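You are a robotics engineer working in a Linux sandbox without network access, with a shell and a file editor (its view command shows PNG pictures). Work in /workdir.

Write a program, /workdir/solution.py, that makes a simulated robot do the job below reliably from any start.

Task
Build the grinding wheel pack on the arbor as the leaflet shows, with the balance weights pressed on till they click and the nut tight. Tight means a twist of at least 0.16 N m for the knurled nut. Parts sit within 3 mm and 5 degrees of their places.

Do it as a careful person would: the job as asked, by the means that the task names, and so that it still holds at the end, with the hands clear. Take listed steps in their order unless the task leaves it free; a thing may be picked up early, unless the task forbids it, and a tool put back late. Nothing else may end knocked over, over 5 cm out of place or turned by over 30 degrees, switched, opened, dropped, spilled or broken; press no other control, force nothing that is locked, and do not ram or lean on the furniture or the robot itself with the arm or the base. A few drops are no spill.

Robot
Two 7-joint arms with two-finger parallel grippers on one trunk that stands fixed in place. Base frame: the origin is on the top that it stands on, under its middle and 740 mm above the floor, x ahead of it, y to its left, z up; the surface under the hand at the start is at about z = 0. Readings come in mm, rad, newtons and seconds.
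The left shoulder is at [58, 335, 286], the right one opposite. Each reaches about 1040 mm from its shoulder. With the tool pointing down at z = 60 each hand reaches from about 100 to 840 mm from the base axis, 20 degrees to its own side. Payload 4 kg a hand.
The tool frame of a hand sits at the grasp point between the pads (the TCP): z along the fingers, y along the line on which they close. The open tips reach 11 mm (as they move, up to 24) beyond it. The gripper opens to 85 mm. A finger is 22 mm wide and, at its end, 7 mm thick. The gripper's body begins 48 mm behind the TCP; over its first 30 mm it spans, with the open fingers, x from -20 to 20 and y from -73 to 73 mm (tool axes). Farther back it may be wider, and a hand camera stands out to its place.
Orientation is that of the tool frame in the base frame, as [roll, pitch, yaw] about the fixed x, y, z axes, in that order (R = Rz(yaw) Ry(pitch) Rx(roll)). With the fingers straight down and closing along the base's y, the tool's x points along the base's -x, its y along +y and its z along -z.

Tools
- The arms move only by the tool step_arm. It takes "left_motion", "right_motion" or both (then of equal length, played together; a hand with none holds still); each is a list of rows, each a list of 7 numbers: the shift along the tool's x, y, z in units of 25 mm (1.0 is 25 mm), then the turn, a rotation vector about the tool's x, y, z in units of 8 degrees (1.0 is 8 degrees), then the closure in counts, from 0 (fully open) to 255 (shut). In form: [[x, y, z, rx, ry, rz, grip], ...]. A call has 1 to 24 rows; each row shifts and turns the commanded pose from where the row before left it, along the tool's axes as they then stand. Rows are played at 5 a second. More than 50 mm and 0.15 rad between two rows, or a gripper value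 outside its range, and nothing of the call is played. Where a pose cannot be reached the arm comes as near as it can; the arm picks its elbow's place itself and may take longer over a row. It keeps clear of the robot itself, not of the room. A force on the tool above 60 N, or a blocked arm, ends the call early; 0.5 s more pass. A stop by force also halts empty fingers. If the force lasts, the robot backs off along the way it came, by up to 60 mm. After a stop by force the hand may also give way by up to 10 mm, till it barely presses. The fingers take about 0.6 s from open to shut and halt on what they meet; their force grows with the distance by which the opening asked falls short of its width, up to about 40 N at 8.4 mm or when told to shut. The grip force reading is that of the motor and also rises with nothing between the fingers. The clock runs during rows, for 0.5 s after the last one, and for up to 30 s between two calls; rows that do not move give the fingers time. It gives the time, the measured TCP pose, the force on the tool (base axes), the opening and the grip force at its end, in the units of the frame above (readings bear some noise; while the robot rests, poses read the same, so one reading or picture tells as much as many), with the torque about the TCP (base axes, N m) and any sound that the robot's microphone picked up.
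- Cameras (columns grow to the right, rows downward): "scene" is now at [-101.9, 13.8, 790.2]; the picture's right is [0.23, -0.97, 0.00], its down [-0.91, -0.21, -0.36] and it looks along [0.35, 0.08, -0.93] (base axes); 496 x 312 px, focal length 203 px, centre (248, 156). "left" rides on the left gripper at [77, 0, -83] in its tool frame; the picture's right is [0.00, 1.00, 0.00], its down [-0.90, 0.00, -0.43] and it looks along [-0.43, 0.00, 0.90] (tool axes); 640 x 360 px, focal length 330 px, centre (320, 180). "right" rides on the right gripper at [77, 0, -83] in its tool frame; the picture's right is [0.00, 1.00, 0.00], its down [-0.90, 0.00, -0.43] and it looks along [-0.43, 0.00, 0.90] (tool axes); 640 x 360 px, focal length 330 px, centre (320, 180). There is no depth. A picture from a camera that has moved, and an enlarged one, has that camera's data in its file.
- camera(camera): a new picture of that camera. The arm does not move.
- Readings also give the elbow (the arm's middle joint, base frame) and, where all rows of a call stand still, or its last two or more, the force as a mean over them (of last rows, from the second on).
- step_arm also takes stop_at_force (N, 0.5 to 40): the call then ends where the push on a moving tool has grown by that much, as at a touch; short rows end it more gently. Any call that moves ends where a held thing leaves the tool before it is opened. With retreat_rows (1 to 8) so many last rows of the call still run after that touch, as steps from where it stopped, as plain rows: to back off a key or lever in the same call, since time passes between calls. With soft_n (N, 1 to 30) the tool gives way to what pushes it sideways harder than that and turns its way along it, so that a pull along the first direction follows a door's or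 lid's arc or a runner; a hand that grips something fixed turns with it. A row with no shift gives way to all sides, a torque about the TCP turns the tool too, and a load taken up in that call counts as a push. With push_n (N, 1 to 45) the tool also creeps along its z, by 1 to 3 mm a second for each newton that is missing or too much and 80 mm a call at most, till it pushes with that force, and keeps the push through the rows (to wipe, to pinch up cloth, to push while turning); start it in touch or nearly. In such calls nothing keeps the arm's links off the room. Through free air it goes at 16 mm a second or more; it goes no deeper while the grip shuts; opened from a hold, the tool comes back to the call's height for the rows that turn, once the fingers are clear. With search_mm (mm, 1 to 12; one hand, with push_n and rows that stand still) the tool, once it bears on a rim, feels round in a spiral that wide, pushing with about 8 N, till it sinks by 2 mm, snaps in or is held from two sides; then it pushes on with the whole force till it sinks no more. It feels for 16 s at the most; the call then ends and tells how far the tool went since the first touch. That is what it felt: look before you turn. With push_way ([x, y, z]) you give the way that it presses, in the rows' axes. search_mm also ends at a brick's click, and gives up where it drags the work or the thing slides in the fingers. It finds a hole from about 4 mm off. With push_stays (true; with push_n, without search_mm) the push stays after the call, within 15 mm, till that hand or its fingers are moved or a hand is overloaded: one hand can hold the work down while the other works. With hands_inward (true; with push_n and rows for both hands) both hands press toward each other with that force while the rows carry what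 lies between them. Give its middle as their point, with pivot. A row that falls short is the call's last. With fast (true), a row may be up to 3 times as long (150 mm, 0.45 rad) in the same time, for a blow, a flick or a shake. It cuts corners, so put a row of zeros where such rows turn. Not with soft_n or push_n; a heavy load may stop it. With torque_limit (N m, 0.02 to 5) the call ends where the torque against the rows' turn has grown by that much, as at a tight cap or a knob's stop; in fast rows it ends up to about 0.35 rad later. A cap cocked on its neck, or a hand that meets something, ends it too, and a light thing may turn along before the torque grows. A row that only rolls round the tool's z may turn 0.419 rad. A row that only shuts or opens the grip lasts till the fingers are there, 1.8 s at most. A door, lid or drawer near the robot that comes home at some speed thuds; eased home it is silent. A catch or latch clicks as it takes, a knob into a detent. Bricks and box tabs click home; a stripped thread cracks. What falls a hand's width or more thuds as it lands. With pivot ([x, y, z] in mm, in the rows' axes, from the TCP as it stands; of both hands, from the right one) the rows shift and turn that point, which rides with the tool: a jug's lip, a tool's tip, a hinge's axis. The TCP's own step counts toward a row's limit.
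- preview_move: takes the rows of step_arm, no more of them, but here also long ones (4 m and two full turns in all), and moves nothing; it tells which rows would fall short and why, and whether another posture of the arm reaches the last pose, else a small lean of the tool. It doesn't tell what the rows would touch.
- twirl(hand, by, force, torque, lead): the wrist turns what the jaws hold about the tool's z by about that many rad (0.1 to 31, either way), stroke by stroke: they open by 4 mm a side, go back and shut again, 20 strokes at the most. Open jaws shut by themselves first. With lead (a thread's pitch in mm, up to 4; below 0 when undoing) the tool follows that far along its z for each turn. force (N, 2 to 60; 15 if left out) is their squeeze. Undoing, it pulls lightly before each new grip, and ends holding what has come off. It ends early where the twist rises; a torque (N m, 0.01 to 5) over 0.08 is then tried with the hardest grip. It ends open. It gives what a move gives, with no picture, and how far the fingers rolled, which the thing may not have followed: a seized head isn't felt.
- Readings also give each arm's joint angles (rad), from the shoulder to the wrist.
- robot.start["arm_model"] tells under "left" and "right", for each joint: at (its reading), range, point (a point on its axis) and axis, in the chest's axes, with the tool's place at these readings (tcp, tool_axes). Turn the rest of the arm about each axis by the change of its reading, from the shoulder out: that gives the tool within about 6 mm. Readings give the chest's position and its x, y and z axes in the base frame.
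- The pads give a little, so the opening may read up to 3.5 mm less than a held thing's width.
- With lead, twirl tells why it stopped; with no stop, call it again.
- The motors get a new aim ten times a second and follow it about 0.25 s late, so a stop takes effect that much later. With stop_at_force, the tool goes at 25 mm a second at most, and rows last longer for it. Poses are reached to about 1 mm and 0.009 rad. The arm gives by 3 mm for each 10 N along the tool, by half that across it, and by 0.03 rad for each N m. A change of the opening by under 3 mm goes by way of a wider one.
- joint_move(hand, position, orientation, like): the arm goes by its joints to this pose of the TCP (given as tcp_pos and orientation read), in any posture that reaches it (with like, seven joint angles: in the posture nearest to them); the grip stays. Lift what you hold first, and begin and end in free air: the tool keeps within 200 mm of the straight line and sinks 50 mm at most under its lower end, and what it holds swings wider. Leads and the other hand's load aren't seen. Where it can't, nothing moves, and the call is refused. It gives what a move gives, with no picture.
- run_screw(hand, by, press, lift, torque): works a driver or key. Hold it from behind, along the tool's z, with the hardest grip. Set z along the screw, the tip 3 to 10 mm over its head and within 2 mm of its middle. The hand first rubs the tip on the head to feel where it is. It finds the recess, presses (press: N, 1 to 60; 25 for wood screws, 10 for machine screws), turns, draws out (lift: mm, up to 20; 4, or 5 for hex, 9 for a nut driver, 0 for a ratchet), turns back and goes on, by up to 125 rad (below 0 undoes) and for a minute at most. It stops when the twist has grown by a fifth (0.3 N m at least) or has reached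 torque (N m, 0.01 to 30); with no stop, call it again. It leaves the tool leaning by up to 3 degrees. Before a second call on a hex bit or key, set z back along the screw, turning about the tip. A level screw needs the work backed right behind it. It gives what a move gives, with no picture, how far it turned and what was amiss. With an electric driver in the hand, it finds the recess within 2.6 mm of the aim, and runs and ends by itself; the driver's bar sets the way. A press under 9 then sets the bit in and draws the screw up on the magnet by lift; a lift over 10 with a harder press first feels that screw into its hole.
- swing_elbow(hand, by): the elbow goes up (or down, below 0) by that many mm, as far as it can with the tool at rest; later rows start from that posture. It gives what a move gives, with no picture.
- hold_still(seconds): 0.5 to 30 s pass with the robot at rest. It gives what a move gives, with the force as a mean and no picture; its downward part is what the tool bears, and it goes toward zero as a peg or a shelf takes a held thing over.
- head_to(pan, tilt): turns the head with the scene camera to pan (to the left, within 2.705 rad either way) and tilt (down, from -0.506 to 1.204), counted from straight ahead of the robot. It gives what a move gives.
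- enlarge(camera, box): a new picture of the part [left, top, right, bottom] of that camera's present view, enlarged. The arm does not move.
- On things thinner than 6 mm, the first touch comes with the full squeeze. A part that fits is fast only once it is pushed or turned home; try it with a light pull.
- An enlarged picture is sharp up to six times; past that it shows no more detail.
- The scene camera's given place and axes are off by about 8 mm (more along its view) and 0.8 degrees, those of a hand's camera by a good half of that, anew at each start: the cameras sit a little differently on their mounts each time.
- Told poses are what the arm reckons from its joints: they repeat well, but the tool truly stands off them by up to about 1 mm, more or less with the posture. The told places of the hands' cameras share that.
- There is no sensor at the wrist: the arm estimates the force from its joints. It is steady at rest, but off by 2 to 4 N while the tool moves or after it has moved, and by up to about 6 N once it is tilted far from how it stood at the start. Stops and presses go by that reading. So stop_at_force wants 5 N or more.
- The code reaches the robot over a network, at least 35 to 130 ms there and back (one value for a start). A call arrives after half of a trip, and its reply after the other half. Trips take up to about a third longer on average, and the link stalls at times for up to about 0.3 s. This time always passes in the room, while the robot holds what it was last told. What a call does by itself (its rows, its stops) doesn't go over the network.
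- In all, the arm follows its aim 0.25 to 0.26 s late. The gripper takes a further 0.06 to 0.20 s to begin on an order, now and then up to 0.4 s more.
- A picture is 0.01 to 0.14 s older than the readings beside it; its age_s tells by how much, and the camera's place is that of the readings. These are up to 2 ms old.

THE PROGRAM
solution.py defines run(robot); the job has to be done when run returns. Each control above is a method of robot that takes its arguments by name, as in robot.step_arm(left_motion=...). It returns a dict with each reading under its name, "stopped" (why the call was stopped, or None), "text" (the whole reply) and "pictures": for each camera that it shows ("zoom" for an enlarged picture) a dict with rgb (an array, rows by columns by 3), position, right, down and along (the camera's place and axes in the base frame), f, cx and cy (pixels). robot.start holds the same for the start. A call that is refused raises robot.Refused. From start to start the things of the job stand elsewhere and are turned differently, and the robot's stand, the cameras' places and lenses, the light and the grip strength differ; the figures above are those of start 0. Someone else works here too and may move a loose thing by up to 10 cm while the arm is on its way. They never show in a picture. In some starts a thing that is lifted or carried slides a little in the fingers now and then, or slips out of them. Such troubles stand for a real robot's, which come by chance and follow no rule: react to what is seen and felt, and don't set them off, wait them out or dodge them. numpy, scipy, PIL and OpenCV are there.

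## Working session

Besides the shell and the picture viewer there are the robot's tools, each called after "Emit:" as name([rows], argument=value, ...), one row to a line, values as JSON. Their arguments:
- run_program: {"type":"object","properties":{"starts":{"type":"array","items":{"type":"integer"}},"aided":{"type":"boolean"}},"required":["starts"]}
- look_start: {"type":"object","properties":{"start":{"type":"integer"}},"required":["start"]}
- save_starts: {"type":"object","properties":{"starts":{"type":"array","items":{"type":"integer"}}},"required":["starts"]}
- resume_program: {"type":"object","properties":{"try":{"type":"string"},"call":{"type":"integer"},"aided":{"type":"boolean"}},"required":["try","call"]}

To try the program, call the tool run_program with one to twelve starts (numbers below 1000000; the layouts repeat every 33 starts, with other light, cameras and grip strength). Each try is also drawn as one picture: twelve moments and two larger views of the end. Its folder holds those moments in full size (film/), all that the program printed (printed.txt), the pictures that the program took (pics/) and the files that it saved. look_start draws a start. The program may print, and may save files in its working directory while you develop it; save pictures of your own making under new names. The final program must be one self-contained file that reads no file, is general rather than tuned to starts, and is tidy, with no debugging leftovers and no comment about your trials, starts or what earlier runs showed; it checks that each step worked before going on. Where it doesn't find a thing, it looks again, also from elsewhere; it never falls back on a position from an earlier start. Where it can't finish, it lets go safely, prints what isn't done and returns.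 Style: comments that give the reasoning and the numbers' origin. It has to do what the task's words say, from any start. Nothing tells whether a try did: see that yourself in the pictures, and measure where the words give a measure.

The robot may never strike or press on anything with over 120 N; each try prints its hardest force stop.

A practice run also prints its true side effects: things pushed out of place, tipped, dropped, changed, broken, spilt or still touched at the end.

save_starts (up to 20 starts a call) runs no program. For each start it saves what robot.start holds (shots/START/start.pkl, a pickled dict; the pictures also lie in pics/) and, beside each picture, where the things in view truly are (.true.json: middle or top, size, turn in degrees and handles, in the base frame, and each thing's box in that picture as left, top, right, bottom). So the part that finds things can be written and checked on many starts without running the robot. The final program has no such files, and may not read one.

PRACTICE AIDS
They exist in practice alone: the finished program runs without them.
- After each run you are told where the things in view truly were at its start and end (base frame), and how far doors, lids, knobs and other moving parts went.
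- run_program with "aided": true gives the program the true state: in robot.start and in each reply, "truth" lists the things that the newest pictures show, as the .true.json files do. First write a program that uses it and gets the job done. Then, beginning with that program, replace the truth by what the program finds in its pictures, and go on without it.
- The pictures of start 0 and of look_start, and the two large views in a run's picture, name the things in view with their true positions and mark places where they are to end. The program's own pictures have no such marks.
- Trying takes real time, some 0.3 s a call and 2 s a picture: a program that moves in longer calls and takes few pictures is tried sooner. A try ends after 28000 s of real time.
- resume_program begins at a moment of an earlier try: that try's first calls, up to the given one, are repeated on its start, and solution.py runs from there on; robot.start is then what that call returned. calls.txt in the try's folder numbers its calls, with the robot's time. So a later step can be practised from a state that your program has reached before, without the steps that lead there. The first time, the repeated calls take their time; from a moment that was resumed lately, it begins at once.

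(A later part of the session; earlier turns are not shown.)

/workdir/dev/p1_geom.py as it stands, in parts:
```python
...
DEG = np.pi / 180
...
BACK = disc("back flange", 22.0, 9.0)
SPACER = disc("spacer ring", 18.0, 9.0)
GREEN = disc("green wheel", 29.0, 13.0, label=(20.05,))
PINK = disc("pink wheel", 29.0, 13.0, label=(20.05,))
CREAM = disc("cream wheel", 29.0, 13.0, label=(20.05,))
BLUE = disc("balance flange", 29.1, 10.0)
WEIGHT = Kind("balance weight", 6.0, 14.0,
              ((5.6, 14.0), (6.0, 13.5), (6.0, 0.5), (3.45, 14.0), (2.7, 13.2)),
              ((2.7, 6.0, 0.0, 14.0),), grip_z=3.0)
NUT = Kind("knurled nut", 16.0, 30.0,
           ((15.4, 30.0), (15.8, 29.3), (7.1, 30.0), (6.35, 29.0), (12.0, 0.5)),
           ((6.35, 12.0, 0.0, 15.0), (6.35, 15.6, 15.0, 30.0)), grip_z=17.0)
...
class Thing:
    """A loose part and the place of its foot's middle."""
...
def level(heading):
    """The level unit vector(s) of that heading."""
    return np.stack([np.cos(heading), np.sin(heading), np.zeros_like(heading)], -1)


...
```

```bash
cd /workdir/dev; cat > p3_see.py <<'E'


# ---------------------------------------------------------------------------------------
# Pictures
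# ---------------------------------------------------------------------------------------

def lookup(image, pixels):
    """Image values at pixel places (..., 2); a pixel's middle lies at +0.5."""
    flat = (pixels.reshape(-1, 2) - 0.5).astype(np.float32)
    rows = np.resize(flat, (-(-len(flat) // 1024), 1024, 2))     # remap wants a plain 2-d map
    found = cv2.remap(image, rows, None, cv2.INTER_LINEAR, borderMode=cv2.BORDER_REPLICATE)
    return found.reshape(-1, *image.shape[2:])[:len(flat)].reshape(pixels.shape[:-1] + image.shape[2:])


@dataclass
class View:
    """A picture with its camera; the columns of axes are right, down and along."""
    rgb: np.ndarray
    eye: np.ndarray
    axes: np.ndarray
    f: float
    centre: np.ndarray

    @classmethod
    def of(cls, picture, eye=None, axes=None):
        if eye is None:
            eye = np.array(picture["position"], float)
            axes = np.column_stack([picture["right"], picture["down"], picture["along"]])
        return cls(np.asarray(picture["rgb"], np.float32), eye, axes, picture["f"],
                   np.array([picture["cx"], picture["cy"]]))

    @property
    def size(self):
        return np.array(self.rgb.shape[1::-1])

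    def project(self, points):
        seen = (points - self.eye) @ self.axes
        return self.centre + self.f * seen[..., :2] / np.maximum(seen[..., 2:], 1.0)

    def margin(self, pixels):
        """How far pixel places lie inside the picture's border."""
        return np.minimum(pixels, self.size - pixels).min(-1)

    def slide(self, point, z):
        """Where the line of sight through the point meets height z."""
        return self.eye + (point - self.eye) * (z - self.eye[2]) / (point[2] - self.eye[2])


class Plan:
    """Pictures from one viewpoint, redrawn as seen from above on a level plane."""

    def __init__(self, views, middle, half, z, step):
        self.view, self.step = views[0], step
        x, y = (np.arange(-h, h + step / 2, step) for h in np.broadcast_to(half, 2))
        self.points = np.stack(np.broadcast_arrays(middle[0] + x, middle[1] + y[:, None], z), -1)
        rgb = np.zeros(self.points.shape, np.float32)
        best = np.zeros(rgb.shape[:2])
        for view in views:
            pixels = view.project(self.points)
            margin = view.margin(pixels)
            better = margin > best
            if better.any():
                rgb[better] = lookup(view.rgb, pixels[better])
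                best[better] = margin[better]
        self.seen = best > 0
        # In log colour, light and colour cast become offsets; +12 damps the grain in the dark.
        self.log = np.log(rgb + 12)
        # Edges as doubled direction angles, with a strength that saturates at a step of a few
        # per cent: a faint outline then counts as much as a stark one.
        smooth = cv2.GaussianBlur(self.log, (0, 0), 0.9)
        dx, dy = cv2.Sobel(smooth, -1, 1, 0) / 8, cv2.Sobel(smooth, -1, 0, 1) / 8
        power = (dx * dx + dy * dy).sum(2) + 0.025 ** 2
        self.cos = (dx * dx - dy * dy).sum(2) / power * self.seen
        self.sin = (2 * dx * dy).sum(2) / power * self.seen

    def circles(self, radii):
        """For each place, how well edges follow circles of these radii round it (up to 1)."""
        n = int(max(radii) / self.step) + 2
        y, x = np.mgrid[-n:n + 1, -n:n + 1] * self.step
        rings = [np.exp(-2 * ((np.hypot(x, y) - r) / self.step) ** 2) for r in radii]
        kernel = sum(ring / ring.sum() for ring in rings) / len(rings)
        angle = 2 * np.arctan2(y, x)
        return (cv2.filter2D(self.cos, -1, kernel * np.cos(angle))
                + cv2.filter2D(self.sin, -1, kernel * np.sin(angle)))

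    def peaks(self, score, least, apart):
        """(score, place) of the local maxima, the best first."""
        tops = (score == ndimage.maximum_filter(score, int(2 * apart / self.step) | 1)) & (score > least)
        return sorted(zip(score[tops], self.points[tops]), key=lambda peak: -peak[0])

    def ring(self, middle, inner, outer):
        """Log colours on a ring: 24 directions by 3 radii."""
        spots = middle + level(np.arange(24) * 15 * DEG)[:, None] * np.linspace(inner, outer, 3)[:, None]
        return lookup(self.log, (spots - self.points[0, 0])[..., :2] / self.step + 0.5)
E
cat > tl.py <<'E'
import pickle, json, sys, glob
from PIL import Image
for f in ('p1_geom.py','p2_room.py','p3_see.py','p4_find.py','p5_plan.py','p6_hand.py','p7_job.py'):
    try: src=open('/workdir/dev/'+f).read()
    except FileNotFoundError: continue
    exec(compile(src,f,'exec'))
np.set_printoptions(precision=2,suppress=True,linewidth=170)
NAMES=['back','green','spacer','pink','spacer','cream','blue']
def truth(s,extra=()):
    th=[]
    for c in ('scene','left','right'):
        for t in json.load(open(f'/workdir/shots/{s%33}/pics/000_{c}.true.json'))['things']:
            if not any(t['centre']==y['centre'] for y in th): th.append(t)
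    for t in extra:
        if not any(t['centre']==y['centre'] for y in th): th.append(t)
    out=[];w=0;leaf=None
    for t in th:
        n=t['name']
        if n=='leaflet': leaf=(t['centre'][0],t['centre'][1],np.radians(t['yaw']+90)); continue
        k={'back flange':BACK,'spacer ring':SPACER,'balance flange':BLUE,'balance weight':WEIGHT,'knurled nut':NUT}.get(n)
        if k is None: k=(GREEN,PINK,CREAM)[w]; w+=1
        out.append(Thing(k,np.array([*t['centre'][:2],0.])))
    return out,leaf
def surveys():
    for f in sorted(glob.glob('/workdir/runs/009*/survey.pkl')):
        s=int(f.split('start')[1].split('/')[0]); d=pickle.load(open(f,'rb')); yield s,d,truth(s,d['truth'])
E
cat > t13.py <<'E'
from tl import *
import collections,time
F=collections.defaultdict(list)
for s,d,(th,leaf) in surveys():
  for cam in ('scene','left','right'):
    pl=Plan([View.of(t) for t in d[cam]['tiles']],(540,-30),(540,640),10.,1.)
    for grp,radii,z in (((GREEN,PINK,CREAM,BLUE),(28.7,8.8),12),((BACK,),(21.7,8.8),9),((SPACER,),(17.7,8.8),9),((NUT,),(16.,6.8),30),((WEIGHT,),(5.8,3.),14)):
        S=pl.circles(radii); R=radii[0]
        for sc,p in pl.peaks(S,.3,R):
            q=pl.view.slide(p,z); near=min(th,key=lambda t:np.linalg.norm((t.at-q)[:2])); dd=np.linalg.norm((near.at-q)[:2])
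            face=np.median(pl.ring(p,*((22,26) if R>28 else (radii[1]+.25*(R-radii[1]),R-.25*(R-radii[1])))),axis=(0,1))
            sur=np.median(pl.ring(p,R+12,R+20),axis=(0,1)); bore=np.median(pl.ring(p,0,radii[1]*.5),axis=(0,1))
            a=face-sur
            key=(R,near.kind.name if dd<28 else 'none')
            F[key].append([sc,a.mean(),a[1]-a[0],a[2]-a[0],(bore-sur).mean(),dd])
for k in sorted(F):
    X=np.array(F[k]); print(k,len(X)); 
    if len(X)>2: print('      min',X.min(0),'med',np.median(X,0),'max',X.max(0))
E
time python3 t13.py
```

```text
(5.8, 'back flange') 32
      min [ 0.31 -1.35 -0.1  -0.34 -2.    1.29] med [ 0.57  0.13 -0.01 -0.05  0.22 13.2 ] max [ 0.73  0.85  0.11  0.38  0.89 26.9 ]
(5.8, 'balance flange') 56
      min [ 0.31 -0.86 -0.53 -1.15 -1.05  2.58] med [ 0.51 -0.14  0.12  0.43 -0.17 18.36] max [ 0.65  0.1   0.53  1.13  0.67 27.85]
(5.8, 'balance weight') 115
      min [ 0.3  -1.3  -0.24 -0.99 -2.4   0.42] med [ 0.8  -0.42 -0.11 -0.53 -1.6  10.49] max [ 0.96  0.36  0.1   0.27 -0.2  27.27]
(5.8, 'cream wheel') 58
      min [ 0.3  -1.22 -0.13 -0.27 -1.46  0.4 ] med [ 0.39  0.01 -0.   -0.06 -0.46 14.46] max [ 0.67  0.8   0.1   0.16  0.8  27.02]
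(5.8, 'green wheel') 69
      min [ 0.3  -1.31 -0.36 -0.36 -1.71  1.81] med [ 0.43 -0.05 -0.07 -0.05 -0.08 14.36] max [ 0.58  1.78  0.34  0.33  1.78 27.51]
(5.8, 'knurled nut') 43
      min [ 0.3  -1.48 -0.04 -0.12 -1.75  1.03] med [ 0.56 -0.72  0.    0.02 -1.   14.15] max [ 0.94  0.66  0.14  0.47  0.71 27.06]
(5.8, 'none') 2893
      min [ 0.3  -1.66 -0.72 -1.02 -2.23 28.09] med [  0.37  -0.22   0.     0.01  -0.35 195.14] max [  0.97   3.04   0.75   1.13   3.04 630.72]
(5.8, 'pink wheel') 61
      min [ 0.3  -1.27 -0.38 -0.28 -1.59  1.35] med [ 0.42  0.33  0.17  0.11 -0.06 15.  ] max [ 0.62  1.33  0.4   0.31  1.33 27.67]
(5.8, 'spacer ring') 65
      min [ 0.3  -0.65 -0.03 -0.03 -0.74  1.92] med [ 0.43 -0.37  0.01  0.05 -0.39 10.43] max [ 0.55  1.09  0.1   0.32  1.2  26.43]
(16.0, 'back flange') 21
      min [ 0.31 -1.32  0.01  0.01 -1.32  2.56] med [ 0.51 -0.81  0.1   0.37 -0.35 16.6 ] max [ 0.6  -0.51  0.11  0.39  0.32 27.85]
(16.0, 'balance flange') 18
      min [ 0.3  -0.32  0.23  0.6  -1.24  7.48] med [ 0.38 -0.04  0.36  0.84 -0.33 11.68] max [ 0.48  0.08  0.56  1.16 -0.22 27.58]
(16.0, 'balance weight') 53
      min [ 0.38 -0.58 -0.01 -0.05 -1.85  1.11] med [ 0.47 -0.08 -0.   -0.01 -0.96  9.53] max [ 0.6  -0.01  0.1   0.35  0.2  27.29]
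(16.0, 'cream wheel') 19
      min [ 0.41  0.33  0.05  0.09 -0.82  1.79] med [ 0.5   0.44  0.06  0.13 -0.57  9.03] max [ 0.54  0.66  0.13  0.28 -0.3  27.46]
(16.0, 'green wheel') 17
      min [ 0.49  0.42 -0.21 -0.16 -1.79  3.19] med [ 0.54  0.55 -0.02  0.04 -0.36 12.41] max [ 0.59  1.42  0.05  0.14  0.19 27.58]
(16.0, 'knurled nut') 28
      min [ 0.32 -0.4  -0.02 -0.04 -1.63  1.52] med [ 0.95  0.35  0.09  0.3  -1.24  8.36] max [ 0.99  1.3   0.16  0.46 -0.13 27.9 ]
(16.0, 'none') 533
      min [ 0.3  -1.4  -0.46 -0.43 -1.36 28.09] med [  0.39  -0.23   0.01   0.03  -0.21 162.85] max [  0.92   2.6    0.58   1.22   2.95 554.15]
(16.0, 'pink wheel') 15
      min [ 0.41  0.38  0.04  0.07 -1.31  1.22] med [ 0.52  0.47  0.13  0.16 -0.42  9.91] max [ 0.56  0.85  0.21  0.34 -0.06 24.39]
(16.0, 'spacer ring') 34
      min [ 0.35 -0.02 -0.02 -0.06 -0.62  0.41] med [ 0.85  0.38  0.1   0.31 -0.42 12.66] max [ 0.97  0.59  0.12  0.35 -0.26 27.55]
(17.7, 'back flange') 21
      min [ 0.3  -1.34  0.07  0.24 -1.35  0.97] med [ 0.52 -0.87  0.1   0.37 -0.45  8.65] max [ 0.6  -0.5   0.11  0.4  -0.32 23.54]
(17.7, 'balance flange') 18
      min [ 0.43 -0.27  0.26  0.72 -1.32  0.82] med [ 0.49 -0.06  0.37  0.92 -0.4  11.8 ] max [ 0.51  0.05  0.57  1.24 -0.32 25.22]
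(17.7, 'balance weight') 64
      min [ 0.33 -0.1  -0.12 -0.35 -1.28  0.56] med [ 0.39 -0.06 -0.   -0.01 -0.51  9.42] max [ 0.49  2.59  0.01  0.01  1.77 27.38]
(17.7, 'cream wheel') 21
      min [ 0.55  0.36  0.04  0.03 -0.9   1.23] med [ 0.59  0.48  0.05  0.12 -0.55  9.59] max [ 0.64  0.67  0.13  0.27 -0.37 25.53]
(17.7, 'green wheel') 19
      min [ 0.5   0.42 -0.24 -0.15 -1.39  1.2 ] med [ 0.77  0.51  0.04  0.11 -0.52 10.46] max [ 0.85  1.56  0.11  0.19  0.35 23.61]
(17.7, 'knurled nut') 30
      min [ 0.34 -0.34 -0.02 -0.03 -1.65  1.35] med [ 0.71  0.25  0.09  0.29 -1.22 14.14] max [ 0.9   1.26  0.16  0.43 -0.11 26.4 ]
(17.7, 'none') 345
      min [ 0.3  -1.31 -0.91 -0.86 -1.39 30.17] med [  0.37  -0.24   0.01   0.03  -0.13 189.83] max [  0.62   2.83   0.37   0.8    3.   618.62]
(17.7, 'pink wheel') 18
      min [ 0.4   0.39  0.08  0.05 -1.24  1.72] med [ 0.74  0.46  0.12  0.17 -0.5   9.04] max [ 0.83  1.17  0.27  0.34  0.21 24.19]
(17.7, 'spacer ring') 39
      min [ 0.37 -0.61  0.04 -0.02 -0.68  1.11] med [ 0.98  0.38  0.1   0.31 -0.44  9.2 ] max [ 0.99  0.6   0.12  0.35  0.5  27.36]
(21.7, 'back flange') 22
      min [ 0.32 -1.34 -0.01  0.07 -1.35  1.66] med [ 0.87 -0.85  0.1   0.37 -0.48  8.47] max [ 0.91 -0.4   0.11  0.39 -0.34 24.44]
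(21.7, 'balance flange') 18
      min [ 0.41 -0.33  0.27  0.75 -1.2   1.8 ] med [ 0.43 -0.13  0.4   1.01 -0.45 11.6 ] max [ 0.48 -0.01  0.61  1.32 -0.38 27.19]
(21.7, 'balance weight') 60
      min [ 0.3  -0.08 -0.11 -0.34 -1.1   0.63] med [ 0.36 -0.04 -0.   -0.   -0.48  9.54] max [ 0.45  2.63  0.01  0.01  1.69 26.91]
(21.7, 'cream wheel') 21
      min [ 0.5   0.33  0.05  0.05 -0.86  1.23] med [ 0.6   0.46  0.07  0.13 -0.54 10.36] max [ 0.66  0.64  0.14  0.3  -0.32 25.76]
(21.7, 'green wheel') 19
      min [ 0.51  0.4  -0.03  0.04 -1.42  1.12] med [ 0.97  0.46  0.06  0.13 -0.61 10.17] max [ 0.99  1.27  0.12  0.2   0.09 23.85]
(21.7, 'knurled nut') 25
      min [ 0.35 -0.28 -0.01 -0.03 -1.66  1.35] med [ 0.47  0.3   0.08  0.24 -1.22 13.53] max [ 0.67  1.23  0.14  0.4  -0.11 26.06]
(21.7, 'none') 294
      min [ 0.3  -1.3  -0.94 -0.88 -1.44 28.02] med [  0.34  -0.19   0.01   0.03  -0.22 202.23] max [  0.62   2.25   0.91   0.91   3.02 561.35]
(21.7, 'pink wheel') 19
      min [ 0.31 -0.63 -0.28 -0.15 -1.14  1.56] med [ 0.93  0.44  0.07  0.16 -0.52 11.43] max [ 0.96  1.09  0.29  0.34  0.48 24.36]
(21.7, 'spacer ring') 37
      min [ 0.61 -0.03  0.04 -0.02 -0.63  1.51] med [ 0.75  0.37  0.1   0.31 -0.43  9.4 ] max [ 0.86  0.58  0.12  0.36 -0.32 24.01]
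(28.7, 'back flange') 20
      min [ 0.42 -1.06 -0.02 -0.02 -0.83  1.27] med [ 0.63 -0.21  0.    0.02 -0.46 10.28] max [ 0.7  -0.05  0.07  0.19 -0.35 25.71]
(28.7, 'balance flange') 17
      min [ 0.9  -0.37  0.27  0.76 -1.3   1.53] med [ 0.95 -0.18  0.39  1.   -0.49 11.25] max [ 0.96 -0.05  0.61  1.33 -0.42 23.67]
(28.7, 'balance weight') 51
      min [ 0.3  -0.03 -0.09 -0.28 -1.11  1.75] med [ 0.37 -0.   -0.   -0.   -0.42  8.44] max [ 0.44  0.6   0.01  0.01  0.22 22.1 ]
(28.7, 'cream wheel') 21
      min [ 0.81  0.28  0.07  0.11 -0.9   2.06] med [ 0.98  0.38  0.08  0.24 -0.58  9.06] max [ 0.99  0.48  0.15  0.33 -0.44 25.14]
(28.7, 'green wheel') 19
      min [ 0.52 -0.29  0.35  0.32 -1.45  1.24] med [ 0.95 -0.26  0.38  0.38 -0.71 12.14] max [ 0.96 -0.21  0.4   0.4  -0.42 24.51]
(28.7, 'knurled nut') 24
      min [ 0.36 -0.11 -0.05 -0.2  -1.68  0.73] med [ 0.51 -0.06 -0.   -0.   -1.28 12.29] max [ 0.58  0.42  0.    0.01 -0.55 25.19]
(28.7, 'none') 207
      min [ 0.3  -1.31 -0.8  -0.9  -1.38 28.99] med [  0.34  -0.05   0.     0.    -0.25 200.96] max [  0.92   1.03   0.44   1.07   2.75 564.1 ]
(28.7, 'pink wheel') 19
      min [ 0.32  0.   -0.33 -0.07 -1.18  1.66] med [ 0.95  0.07 -0.3  -0.04 -0.62  9.08] max [ 0.97  0.12  0.    0.    0.   24.84]
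(28.7, 'spacer ring') 37
      min [ 0.52 -0.12 -0.01 -0.01 -0.69  1.17] med [ 0.6  -0.08  0.    0.   -0.46  9.62] max [ 0.66 -0.    0.04  0.08 -0.3  25.22]
real	0m45.981s
user	0m44.262s
sys	0m1.335s
```

```bash
cd /workdir; ls dev; cat dev/p1_geom.py
```

```text
arbors.json
cal0r.npy
e1.py
e2.py
e3.py
e4.py
e5.py
lib0.py
mont.py
p1_geom.py
p3_see.py
t10.py
t11.py
t12.py
t13.py
t2.py
t3.py
t4.py
t5.py
t6.py
t7.py
t8.py
t9.py
tl.py
vis0.py
"""Builds the grinding wheel pack on the arbor as its leaflet shows.

Both arms are parked and the head camera maps the table.  Each part is then fetched by
the arm and grasp that a clearance model likes best, measured in the fingers, lined up
with its place in the same picture, lowered by touch and checked.

Lengths are in mm, angles in rad, forces in N; places are in the base frame unless
a name says "tool".
"""
from dataclasses import dataclass, field
from itertools import product

import cv2
import numpy as np
from scipy import ndimage, optimize
from scipy.spatial.transform import Rotation

UP = np.array([0.0, 0.0, 1.0])
DEG = np.pi / 180
SIDES = ("left", "right")


class Trouble(Exception):
    """A step went wrong in a way that another attempt may mend."""


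class GiveUp(Exception):
    """The job can't be taken any further."""


# ---------------------------------------------------------------------------------------
# The things of the job.  Sizes are measured in enlarged hand camera pictures.
# ---------------------------------------------------------------------------------------

@dataclass(frozen=True)
class Kind:
    """A turned shape; z counts from its foot."""
    name: str
    radius: float
    height: float
    edges: tuple        # (radius, z) of the circles that show as edges
    solids: tuple       # (inner radius, outer radius, z from, z to), to tell what hides what
    grip_z: float = 1.5  # the fingertips end this far above the foot


def disc(name, radius, height, label=()):
    """A flat ring with a 16.5 mm bore, chamfered by 0.8 mm inside and 0.45 mm outside."""
    edges = ((radius - 0.45, height), (radius, height - 0.6), (radius, 0.5),
             (9.05, height), (8.25, height - 0.8), (8.25, 0.8))
    return Kind(name, radius, height, edges + tuple((r, height) for r in label),
                ((8.25, radius, 0.0, height),))


BACK = disc("back flange", 22.0, 9.0)
SPACER = disc("spacer ring", 18.0, 9.0)
GREEN = disc("green wheel", 29.0, 13.0, label=(20.05,))
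PINK = disc("pink wheel", 29.0, 13.0, label=(20.05,))
CREAM = disc("cream wheel", 29.0, 13.0, label=(20.05,))
BLUE = disc("balance flange", 29.1, 10.0)
WEIGHT = Kind("balance weight", 6.0, 14.0,
              ((5.6, 14.0), (6.0, 13.5), (6.0, 0.5), (3.45, 14.0), (2.7, 13.2)),
              ((2.7, 6.0, 0.0, 14.0),), grip_z=3.0)
NUT = Kind("knurled nut", 16.0, 30.0,
           ((15.4, 30.0), (15.8, 29.3), (7.1, 30.0), (6.35, 29.0), (12.0, 0.5)),
           ((6.35, 12.0, 0.0, 15.0), (6.35, 15.6, 15.0, 30.0)), grip_z=17.0)

# Steps 2 to 8 of the leaflet, from the bottom up; step 9 is the weights, step 10 the nut.
STACK = (BACK, GREEN, SPACER, PINK, SPACER, CREAM, BLUE)

PLATE = (110.0, 90.0, 12.0)
COLLAR_Z, TIP_Z = 41.0, 131.5
ARBOR = Kind("arbor", 26.0, TIP_Z,
             ((5.0, TIP_Z), (6.0, TIP_Z - 2.2), (8.0, 115.0), (13.5, COLLAR_Z),
              (14.0, COLLAR_Z - 0.6), (26.0, 26.5)),
             ((0.0, 26.0, 0.0, 28.0), (0.0, 14.0, 28.0, COLLAR_Z),
              (0.0, 8.0, COLLAR_Z, 115.0), (0.0, 5.8, 115.0, TIP_Z - 1.0)))
PIN = Kind("pin", 2.5, 8.0, ((1.7, 8.0), (2.5, 7.2)), ((0.0, 2.5, 0.0, 8.0),))
PIN_CIRCLE = 23.0                       # the three pins stand 120 degrees apart on this radius
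LEAFLET = (420.0, 193.0, 265.0)         # width, depth and height of the tent-shaped card


@dataclass(eq=False)
class Thing:
    """A loose part and the place of its foot's middle."""
    kind: Kind
    at: np.ndarray
    sure: bool = False                  # True once a hand camera has measured it


@dataclass
class World:
    arbor: np.ndarray = None            # foot of the arbor's axis
    front: float = 0.0                  # heading of the plate's lettered long side
    leaflet: tuple = None               # x, y and the heading from its face to its back
    loose: list = field(default_factory=list)
    built: list = field(default_factory=list)   # kinds on the arbor, from the bottom up

    @property
    def stack_top(self):
        return COLLAR_Z + sum(kind.height for kind in self.built if kind in STACK)


# ---------------------------------------------------------------------------------------
# Geometry
# ---------------------------------------------------------------------------------------

def unit(v):
    return v / np.linalg.norm(v, axis=-1, keepdims=True)


def wrap(angle, period=2 * np.pi):
    return (angle + period / 2) % period - period / 2


def level(heading):
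    """The level unit vector(s) of that heading."""
    return np.stack([np.cos(heading), np.sin(heading), np.zeros_like(heading)], -1)


def turn(vector):
    return Rotation.from_rotvec(vector).as_matrix()


def about(axis, angle):
    """Turn matrices about the y (1) or z (2) axis, for an array of angles."""
    i, j = (axis + 1) % 3, (axis + 2) % 3
    m = np.zeros(np.shape(angle) + (3, 3))
    m[..., axis, axis] = 1
    m[..., i, i] = m[..., j, j] = np.cos(angle)
    m[..., j, i] = np.sin(angle)
    m[..., i, j] = -np.sin(angle)
    return m


def tool_axes(heading, tilt):
    """Fingers down but leaning by tilt toward heading, closing level, the camera on top."""
    return about(2, heading) @ about(1, -np.asarray(tilt)) @ np.diag([1.0, -1.0, -1.0])


def tip_reach(gap):
    """How far the fingertips stand beyond the TCP.

    The pads ride on 57 mm links, which gives the data sheet's 11 mm open and 24 mm shut.
    """
    return np.sqrt(57.15 ** 2 - (gap / 2 - 5.8) ** 2) - 33.5


def split_zyz(m):
    """Both sets of z-y-z angles of the turn matrices m, stacked on a new first axis."""
    first = np.arctan2(m[..., 1, 2], m[..., 0, 2])
    second = np.arccos(np.clip(m[..., 2, 2], -1, 1))
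    third = np.arctan2(m[..., 2, 1], -m[..., 2, 0])
    return wrap(np.stack([np.stack([first, second, third], -1),
                          np.stack([first + np.pi, -second, third + np.pi], -1)]))


class Arm:
    """The arm as shoulder, elbow and wrist; leaving out its side offsets costs some 7 mm."""

    def __init__(self, model, chest):
        # Undo the present joint angles: the arm then points straight up.
        rot, shift, axes, points = np.eye(3), np.array(chest, float), [], []
        for axis, point, angle in zip(model["axis"], model["point"], model["at"]):
            axes.append(rot @ axis)
            points.append(rot @ point + shift)
            back = turn(-angle * unit(np.array(axis)))
            shift = shift + rot @ (point - back @ point)
            rot = rot @ back
        self.sign = np.sign([axis[2 - i % 2] for i, axis in enumerate(axes)])
        self.shoulder = np.array([*points[0][:2], points[1][2]])
        self.upper = points[3][2] - points[1][2]
        self.fore = points[5][2] - points[3][2]
        self.hand = (rot @ model["tcp"] + shift)[2] - points[5][2]
        self.mount = np.round(rot @ np.array(model["tool_axes"]).T)
        self.low, self.high = np.array(model["range"]).T

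    def frames(self, joints):
        """The frame behind each joint, for an array of postures."""
        angles, rot, frames = np.asarray(joints) * self.sign, np.eye(3), []
        for i in range(7):
            rot = rot @ about(2 - i % 2, angles[..., i])
            frames.append(rot)
        return frames

    def forward(self, joints):
        """Elbow, wrist, TCP and tool axes, for an array of postures."""
        frames = self.frames(joints)
        elbow = self.shoulder + self.upper * frames[1][..., 2]
        wrist = elbow + self.fore * frames[3][..., 2]
        return elbow, wrist, wrist + self.hand * frames[6][..., 2], frames[6] @ self.mount

    def span(self, tcp, axes):
        """Distance from shoulder to wrist for these tool poses."""
        return np.linalg.norm(tcp - self.hand * axes[..., 2] - self.shoulder, axis=-1)

    def inverse(self, tcp, axes, swivel):
        """The four postures (first axis) for tool poses with the elbow swivelled from up."""
        reach = tcp - self.hand * axes[..., 2] - self.shoulder
        span = np.linalg.norm(reach, axis=-1, keepdims=True)
        way = reach / span
        span = np.clip(span, abs(self.upper - self.fore) + 1, self.upper + self.fore - 0.1)
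        top = unit(UP - way * way[..., 2:])
        out = (np.cos(swivel)[..., None] * top + np.sin(swivel)[..., None] * np.cross(way, top))
        along = (span ** 2 + self.upper ** 2 - self.fore ** 2) / (2 * span)
        elbow = way * along + out * np.sqrt(self.upper ** 2 - along ** 2)
        upper, fore = unit(elbow), unit(way * span - elbow)
        hinge = unit(np.cross(upper, fore))
        bend = np.arccos(np.clip((upper * fore).sum(-1), -1, 1))
        frame = np.stack([np.cross(hinge, upper), hinge, upper], -1)
        first = split_zyz(frame)
        last = split_zyz(np.swapaxes(frame @ about(1, bend), -1, -2) @ axes @ self.mount.T)
        return np.stack([np.concatenate([a, bend[..., None], b], -1)
                         for a in first for b in last]) * self.sign

    def follow(self, joints, tcps, axes):
        """Postures along tool poses, reached with the least joint motion as step_arm does."""
        joints, path = np.array(joints, float), []
        for tcp, goal in zip(tcps, axes):
            for _ in range(4):
                frames = self.frames(joints)
                elbow, wrist, now, rot = self.forward(joints)
                spin = np.array([f[:, 2 - i % 2] for i, f in enumerate(frames)]) * self.sign[:, None]
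                pivots = np.array([self.shoulder] * 3 + [elbow] + [wrist] * 3)
                jacobian = np.hstack([np.cross(spin, now - pivots) / 300, spin]).T
                error = np.r_[(tcp - now) / 300, Rotation.from_matrix(goal @ rot.T).as_rotvec()]
                joints = joints + jacobian.T @ np.linalg.solve(
                    jacobian @ jacobian.T + 1e-3 * np.eye(6), error)
            path.append(joints)

    def slack(self, joints):
        """The least room that a roll or pitch joint has left; span() covers the elbow."""
        return np.delete(np.minimum(joints - self.low, self.high - joints), 3, -1).min(-1)
```

```bash
cd /workdir; cat dev/p3_see.py; cat dev/tl.py; cat dev/lib0.py
```

```text
# ---------------------------------------------------------------------------------------
# Pictures
# ---------------------------------------------------------------------------------------

def lookup(image, pixels):
    """Image values at pixel places (..., 2); a pixel's middle lies at +0.5."""
    flat = (pixels.reshape(-1, 2) - 0.5).astype(np.float32)
    rows = np.resize(flat, (-(-len(flat) // 1024), 1024, 2))     # remap wants a plain 2-d map
    found = cv2.remap(image, rows, None, cv2.INTER_LINEAR, borderMode=cv2.BORDER_REPLICATE)
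    return found.reshape(-1, *image.shape[2:])[:len(flat)].reshape(pixels.shape[:-1] + image.shape[2:])


@dataclass
class View:
    """A picture with its camera; the columns of axes are right, down and along."""
    rgb: np.ndarray
    eye: np.ndarray
    axes: np.ndarray
    f: float
    centre: np.ndarray

    @classmethod
    def of(cls, picture, eye=None, axes=None):
        if eye is None:
            eye = np.array(picture["position"], float)
            axes = np.column_stack([picture["right"], picture["down"], picture["along"]])
        return cls(np.asarray(picture["rgb"], np.float32), eye, axes, picture["f"],
                   np.array([picture["cx"], picture["cy"]]))

    @property
    def size(self):
        return np.array(self.rgb.shape[1::-1])

    def project(self, points):
        seen = (points - self.eye) @ self.axes
        return self.centre + self.f * seen[..., :2] / np.maximum(seen[..., 2:], 1.0)

    def margin(self, pixels):
        """How far pixel places lie inside the picture's border."""
        return np.minimum(pixels, self.size - pixels).min(-1)

    def slide(self, point, z):
        """Where the line of sight through the point meets height z."""
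        return self.eye + (point - self.eye) * (z - self.eye[2]) / (point[2] - self.eye[2])


class Plan:
    """Pictures from one viewpoint, redrawn as seen from above on a level plane."""

    def __init__(self, views, middle, half, z, step):
        self.view, self.step = views[0], step
        x, y = (np.arange(-h, h + step / 2, step) for h in np.broadcast_to(half, 2))
        self.points = np.stack(np.broadcast_arrays(middle[0] + x, middle[1] + y[:, None], z), -1)
        rgb = np.zeros(self.points.shape, np.float32)
        best = np.zeros(rgb.shape[:2])
        for view in views:
            pixels = view.project(self.points)
            margin = view.margin(pixels)
            better = margin > best
            if better.any():
                rgb[better] = lookup(view.rgb, pixels[better])
                best[better] = margin[better]
        self.seen = best > 0
        # In log colour, light and colour cast become offsets; +12 damps the grain in the dark.
        self.log = np.log(rgb + 12)
        # Edges as doubled direction angles, with a strength that saturates at a step of a few
        # per cent: a faint outline then counts as much as a stark one.
        smooth = cv2.GaussianBlur(self.log, (0, 0), 0.9)
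        dx, dy = cv2.Sobel(smooth, -1, 1, 0) / 8, cv2.Sobel(smooth, -1, 0, 1) / 8
        power = (dx * dx + dy * dy).sum(2) + 0.025 ** 2
        self.cos = (dx * dx - dy * dy).sum(2) / power * self.seen
        self.sin = (2 * dx * dy).sum(2) / power * self.seen

    def circles(self, radii):
        """For each place, how well edges follow circles of these radii round it (up to 1)."""
        n = int(max(radii) / self.step) + 2
        y, x = np.mgrid[-n:n + 1, -n:n + 1] * self.step
        rings = [np.exp(-2 * ((np.hypot(x, y) - r) / self.step) ** 2) for r in radii]
        kernel = sum(ring / ring.sum() for ring in rings) / len(rings)
        angle = 2 * np.arctan2(y, x)
        return (cv2.filter2D(self.cos, -1, kernel * np.cos(angle))
                + cv2.filter2D(self.sin, -1, kernel * np.sin(angle)))

    def peaks(self, score, least, apart):
        """(score, place) of the local maxima, the best first."""
        tops = (score == ndimage.maximum_filter(score, int(2 * apart / self.step) | 1)) & (score > least)
        return sorted(zip(score[tops], self.points[tops]), key=lambda peak: -peak[0])

    def ring(self, middle, inner, outer):
        """Log colours on a ring: 24 directions by 3 radii."""
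        spots = middle + level(np.arange(24) * 15 * DEG)[:, None] * np.linspace(inner, outer, 3)[:, None]
        return lookup(self.log, (spots - self.points[0, 0])[..., :2] / self.step + 0.5)
import pickle, json, sys, glob
from PIL import Image
for f in ('p1_geom.py','p2_room.py','p3_see.py','p4_find.py','p5_plan.py','p6_hand.py','p7_job.py'):
    try: src=open('/workdir/dev/'+f).read()
    except FileNotFoundError: continue
    exec(compile(src,f,'exec'))
np.set_printoptions(precision=2,suppress=True,linewidth=170)
NAMES=['back','green','spacer','pink','spacer','cream','blue']
def truth(s,extra=()):
    th=[]
    for c in ('scene','left','right'):
        for t in json.load(open(f'/workdir/shots/{s%33}/pics/000_{c}.true.json'))['things']:
            if not any(t['centre']==y['centre'] for y in th): th.append(t)
    for t in extra:
        if not any(t['centre']==y['centre'] for y in th): th.append(t)
    out=[];w=0;leaf=None
    for t in th:
        n=t['name']
        if n=='leaflet': leaf=(t['centre'][0],t['centre'][1],np.radians(t['yaw']+90)); continue
        k={'back flange':BACK,'spacer ring':SPACER,'balance flange':BLUE,'balance weight':WEIGHT,'knurled nut':NUT}.get(n)
        if k is None: k=(GREEN,PINK,CREAM)[w]; w+=1
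        out.append(Thing(k,np.array([*t['centre'][:2],0.])))
    return out,leaf
def surveys():
    for f in sorted(glob.glob('/workdir/runs/009*/survey.pkl')):
        s=int(f.split('start')[1].split('/')[0]); d=pickle.load(open(f,'rb')); yield s,d,truth(s,d['truth'])
import numpy as np, cv2, pickle, time
from PIL import Image
from scipy.spatial.transform import Rotation as Rot
def rpy(o): return Rot.from_euler('xyz',o).as_matrix()
def down(yaw=0.0,tilt=0.0):
    # yaw: heading the fingers lean to / camera looks to
    return Rot.from_euler('z',yaw).as_matrix()@Rot.from_euler('y',-tilt).as_matrix()@np.diag([-1.,1,-1])
class B:
    def __init__(s,robot):
        s.r=robot; s.last=robot.start; s.grip={'left':0,'right':0}; s.n=0
    def call(s,name,**k):
        r=getattr(s.r,name)(**k)
        if 'left_tcp_pos' in r: s.last=r
        if r.get('stopped'): print('STOP',name,r['stopped'])
        return r
    def pose(s,h): return np.array(s.last[h+'_tcp_pos'],float),rpy(s.last[h+'_orientation'])
    def rows(s,h,p,R,step=40,astep=0.13,n=None):
        p0,R0=s.pose(h); rv=Rot.from_matrix(R0.T@R).as_rotvec(); d=np.array(p,float)-p0
        n=n or max(1,int(np.ceil(max(np.linalg.norm(d)/step,np.linalg.norm(rv)/astep))))
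        out=[]
        for i in range(n):
            Ri=R0@Rot.from_rotvec(rv*i/n).as_matrix()
            out.append([*(Ri.T@d/n/25),*(np.degrees(rv/n)/8),s.grip[h]])
        return [[float(x) for x in r] for r in out]
    def go(s,h,p,R=None,step=40,**k):
        if R is None: R=s.pose(h)[1]
        rows=s.rows(h,p,R,step)
        for i in range(0,len(rows),24):
            r=s.call('step_arm',**{h+'_motion':rows[i:i+24]},**k)
            if r['stopped']: break
        return r
    def jm(s,h,p,R,**k):
        return s.call('joint_move',hand=h,position=[float(x) for x in p],orientation=[float(x) for x in Rot.from_matrix(R).as_euler('xyz')],**k)
    def setgrip(s,h,g,n=1):
        s.grip[h]=g; return s.call('step_arm',**{h+'_motion':[[0,0,0,0,0,0,g]]*n})
    def show(s,h,tag=''):
        L=s.last; print(tag,L['time_s'],L[h+'_tcp_pos'],L[h+'_orientation'],'F',L[h+'_contact_force'],'T',L[h+'_wrist_torque'],'gap',L[h+'_finger_gap'],L[h+'_grasp_force'],{k:v for k,v in L.items() if not k.startswith(('left','right','chest','head','pict','truth','text','time')) and v})
    def cam(s,c):
        return s.r.camera(camera=c)['pictures'][c]
    def zoom(s,c,pic,P,half):
        u,v=proj(pic,P); H,W=pic['rgb'].shape[:2]
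        hh=half*H/W
        u=np.clip(u,half,W-half); v=np.clip(v,hh,H-hh)
        return s.r.enlarge(camera=c,box=[int(u-half),int(v-hh),int(u+half),int(v+hh)])['pictures']['zoom']
    def save(s,name,pic):
        Image.fromarray(pic['rgb']).save(name+'.png')
        pickle.dump({**pic,'state':{k:v for k,v in s.last.items() if k not in('pictures','text')}},open(name+'.pkl','wb'))
def proj(pic,P):
    d=np.asarray(P,float)-pic['position']
    z=d@pic['along']
    return np.stack([pic['cx']+pic['f']*(d@pic['right'])/z,pic['cy']+pic['f']*(d@pic['down'])/z],-1)
def back(pic,uv,z):
    uv=np.asarray(uv,float)
    d=pic['along']+((uv[...,0:1]-pic['cx'])*pic['right']+(uv[...,1:2]-pic['cy'])*pic['down'])/pic['f']
    return pic['position']+d*((z-pic['position'][2])/d[...,2:3])
def top(head,tilt=0.0):
    # camera on the far/top side; fingers lean toward heading
    return down(np.radians(head),np.radians(tilt))@np.diag([-1.,-1,1])
CAMP=np.array([77.,0,-83]); CA=np.array([-0.43,0,0.903]); CA/=np.linalg.norm(CA); CR=np.array([0,1.,0]); CD=np.cross(CA,CR)
def campred(b,h):
    p,R=b.pose(h); return dict(position=p+R@CAMP,right=R@CR,down=R@CD,along=R@CA,f=329.9,cx=320,cy=180,rgb=np.zeros((360,640,3)))
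def look(b,h,P,halfmm):
    c=campred(b,h); d=(np.array(P)-c['position'])@c['along']
    return b.zoom(h,c,P,min(319,max(54,halfmm*16/9*330/d)))
def turn_to(b,h,p,head0,head1,tilt0,tilt1):
    n=int(np.ceil(max(abs(head1-head0)/90,1))); p0=b.pose(h)[0]
    for i in range(1,n+1):
        b.go(h,p0+(np.array(p)-p0)*i/n,top(head0+(head1-head0)*i/n,tilt0+(tilt1-tilt0)*i/n))
def J(b,h,tag=''):
    L=b.last; print(tag,L[h+'_tcp_pos'],L[h+'_joint angles'],L[h+'_elbow'],L.get(h+" joints allow a turn about the tool's z of"))
```

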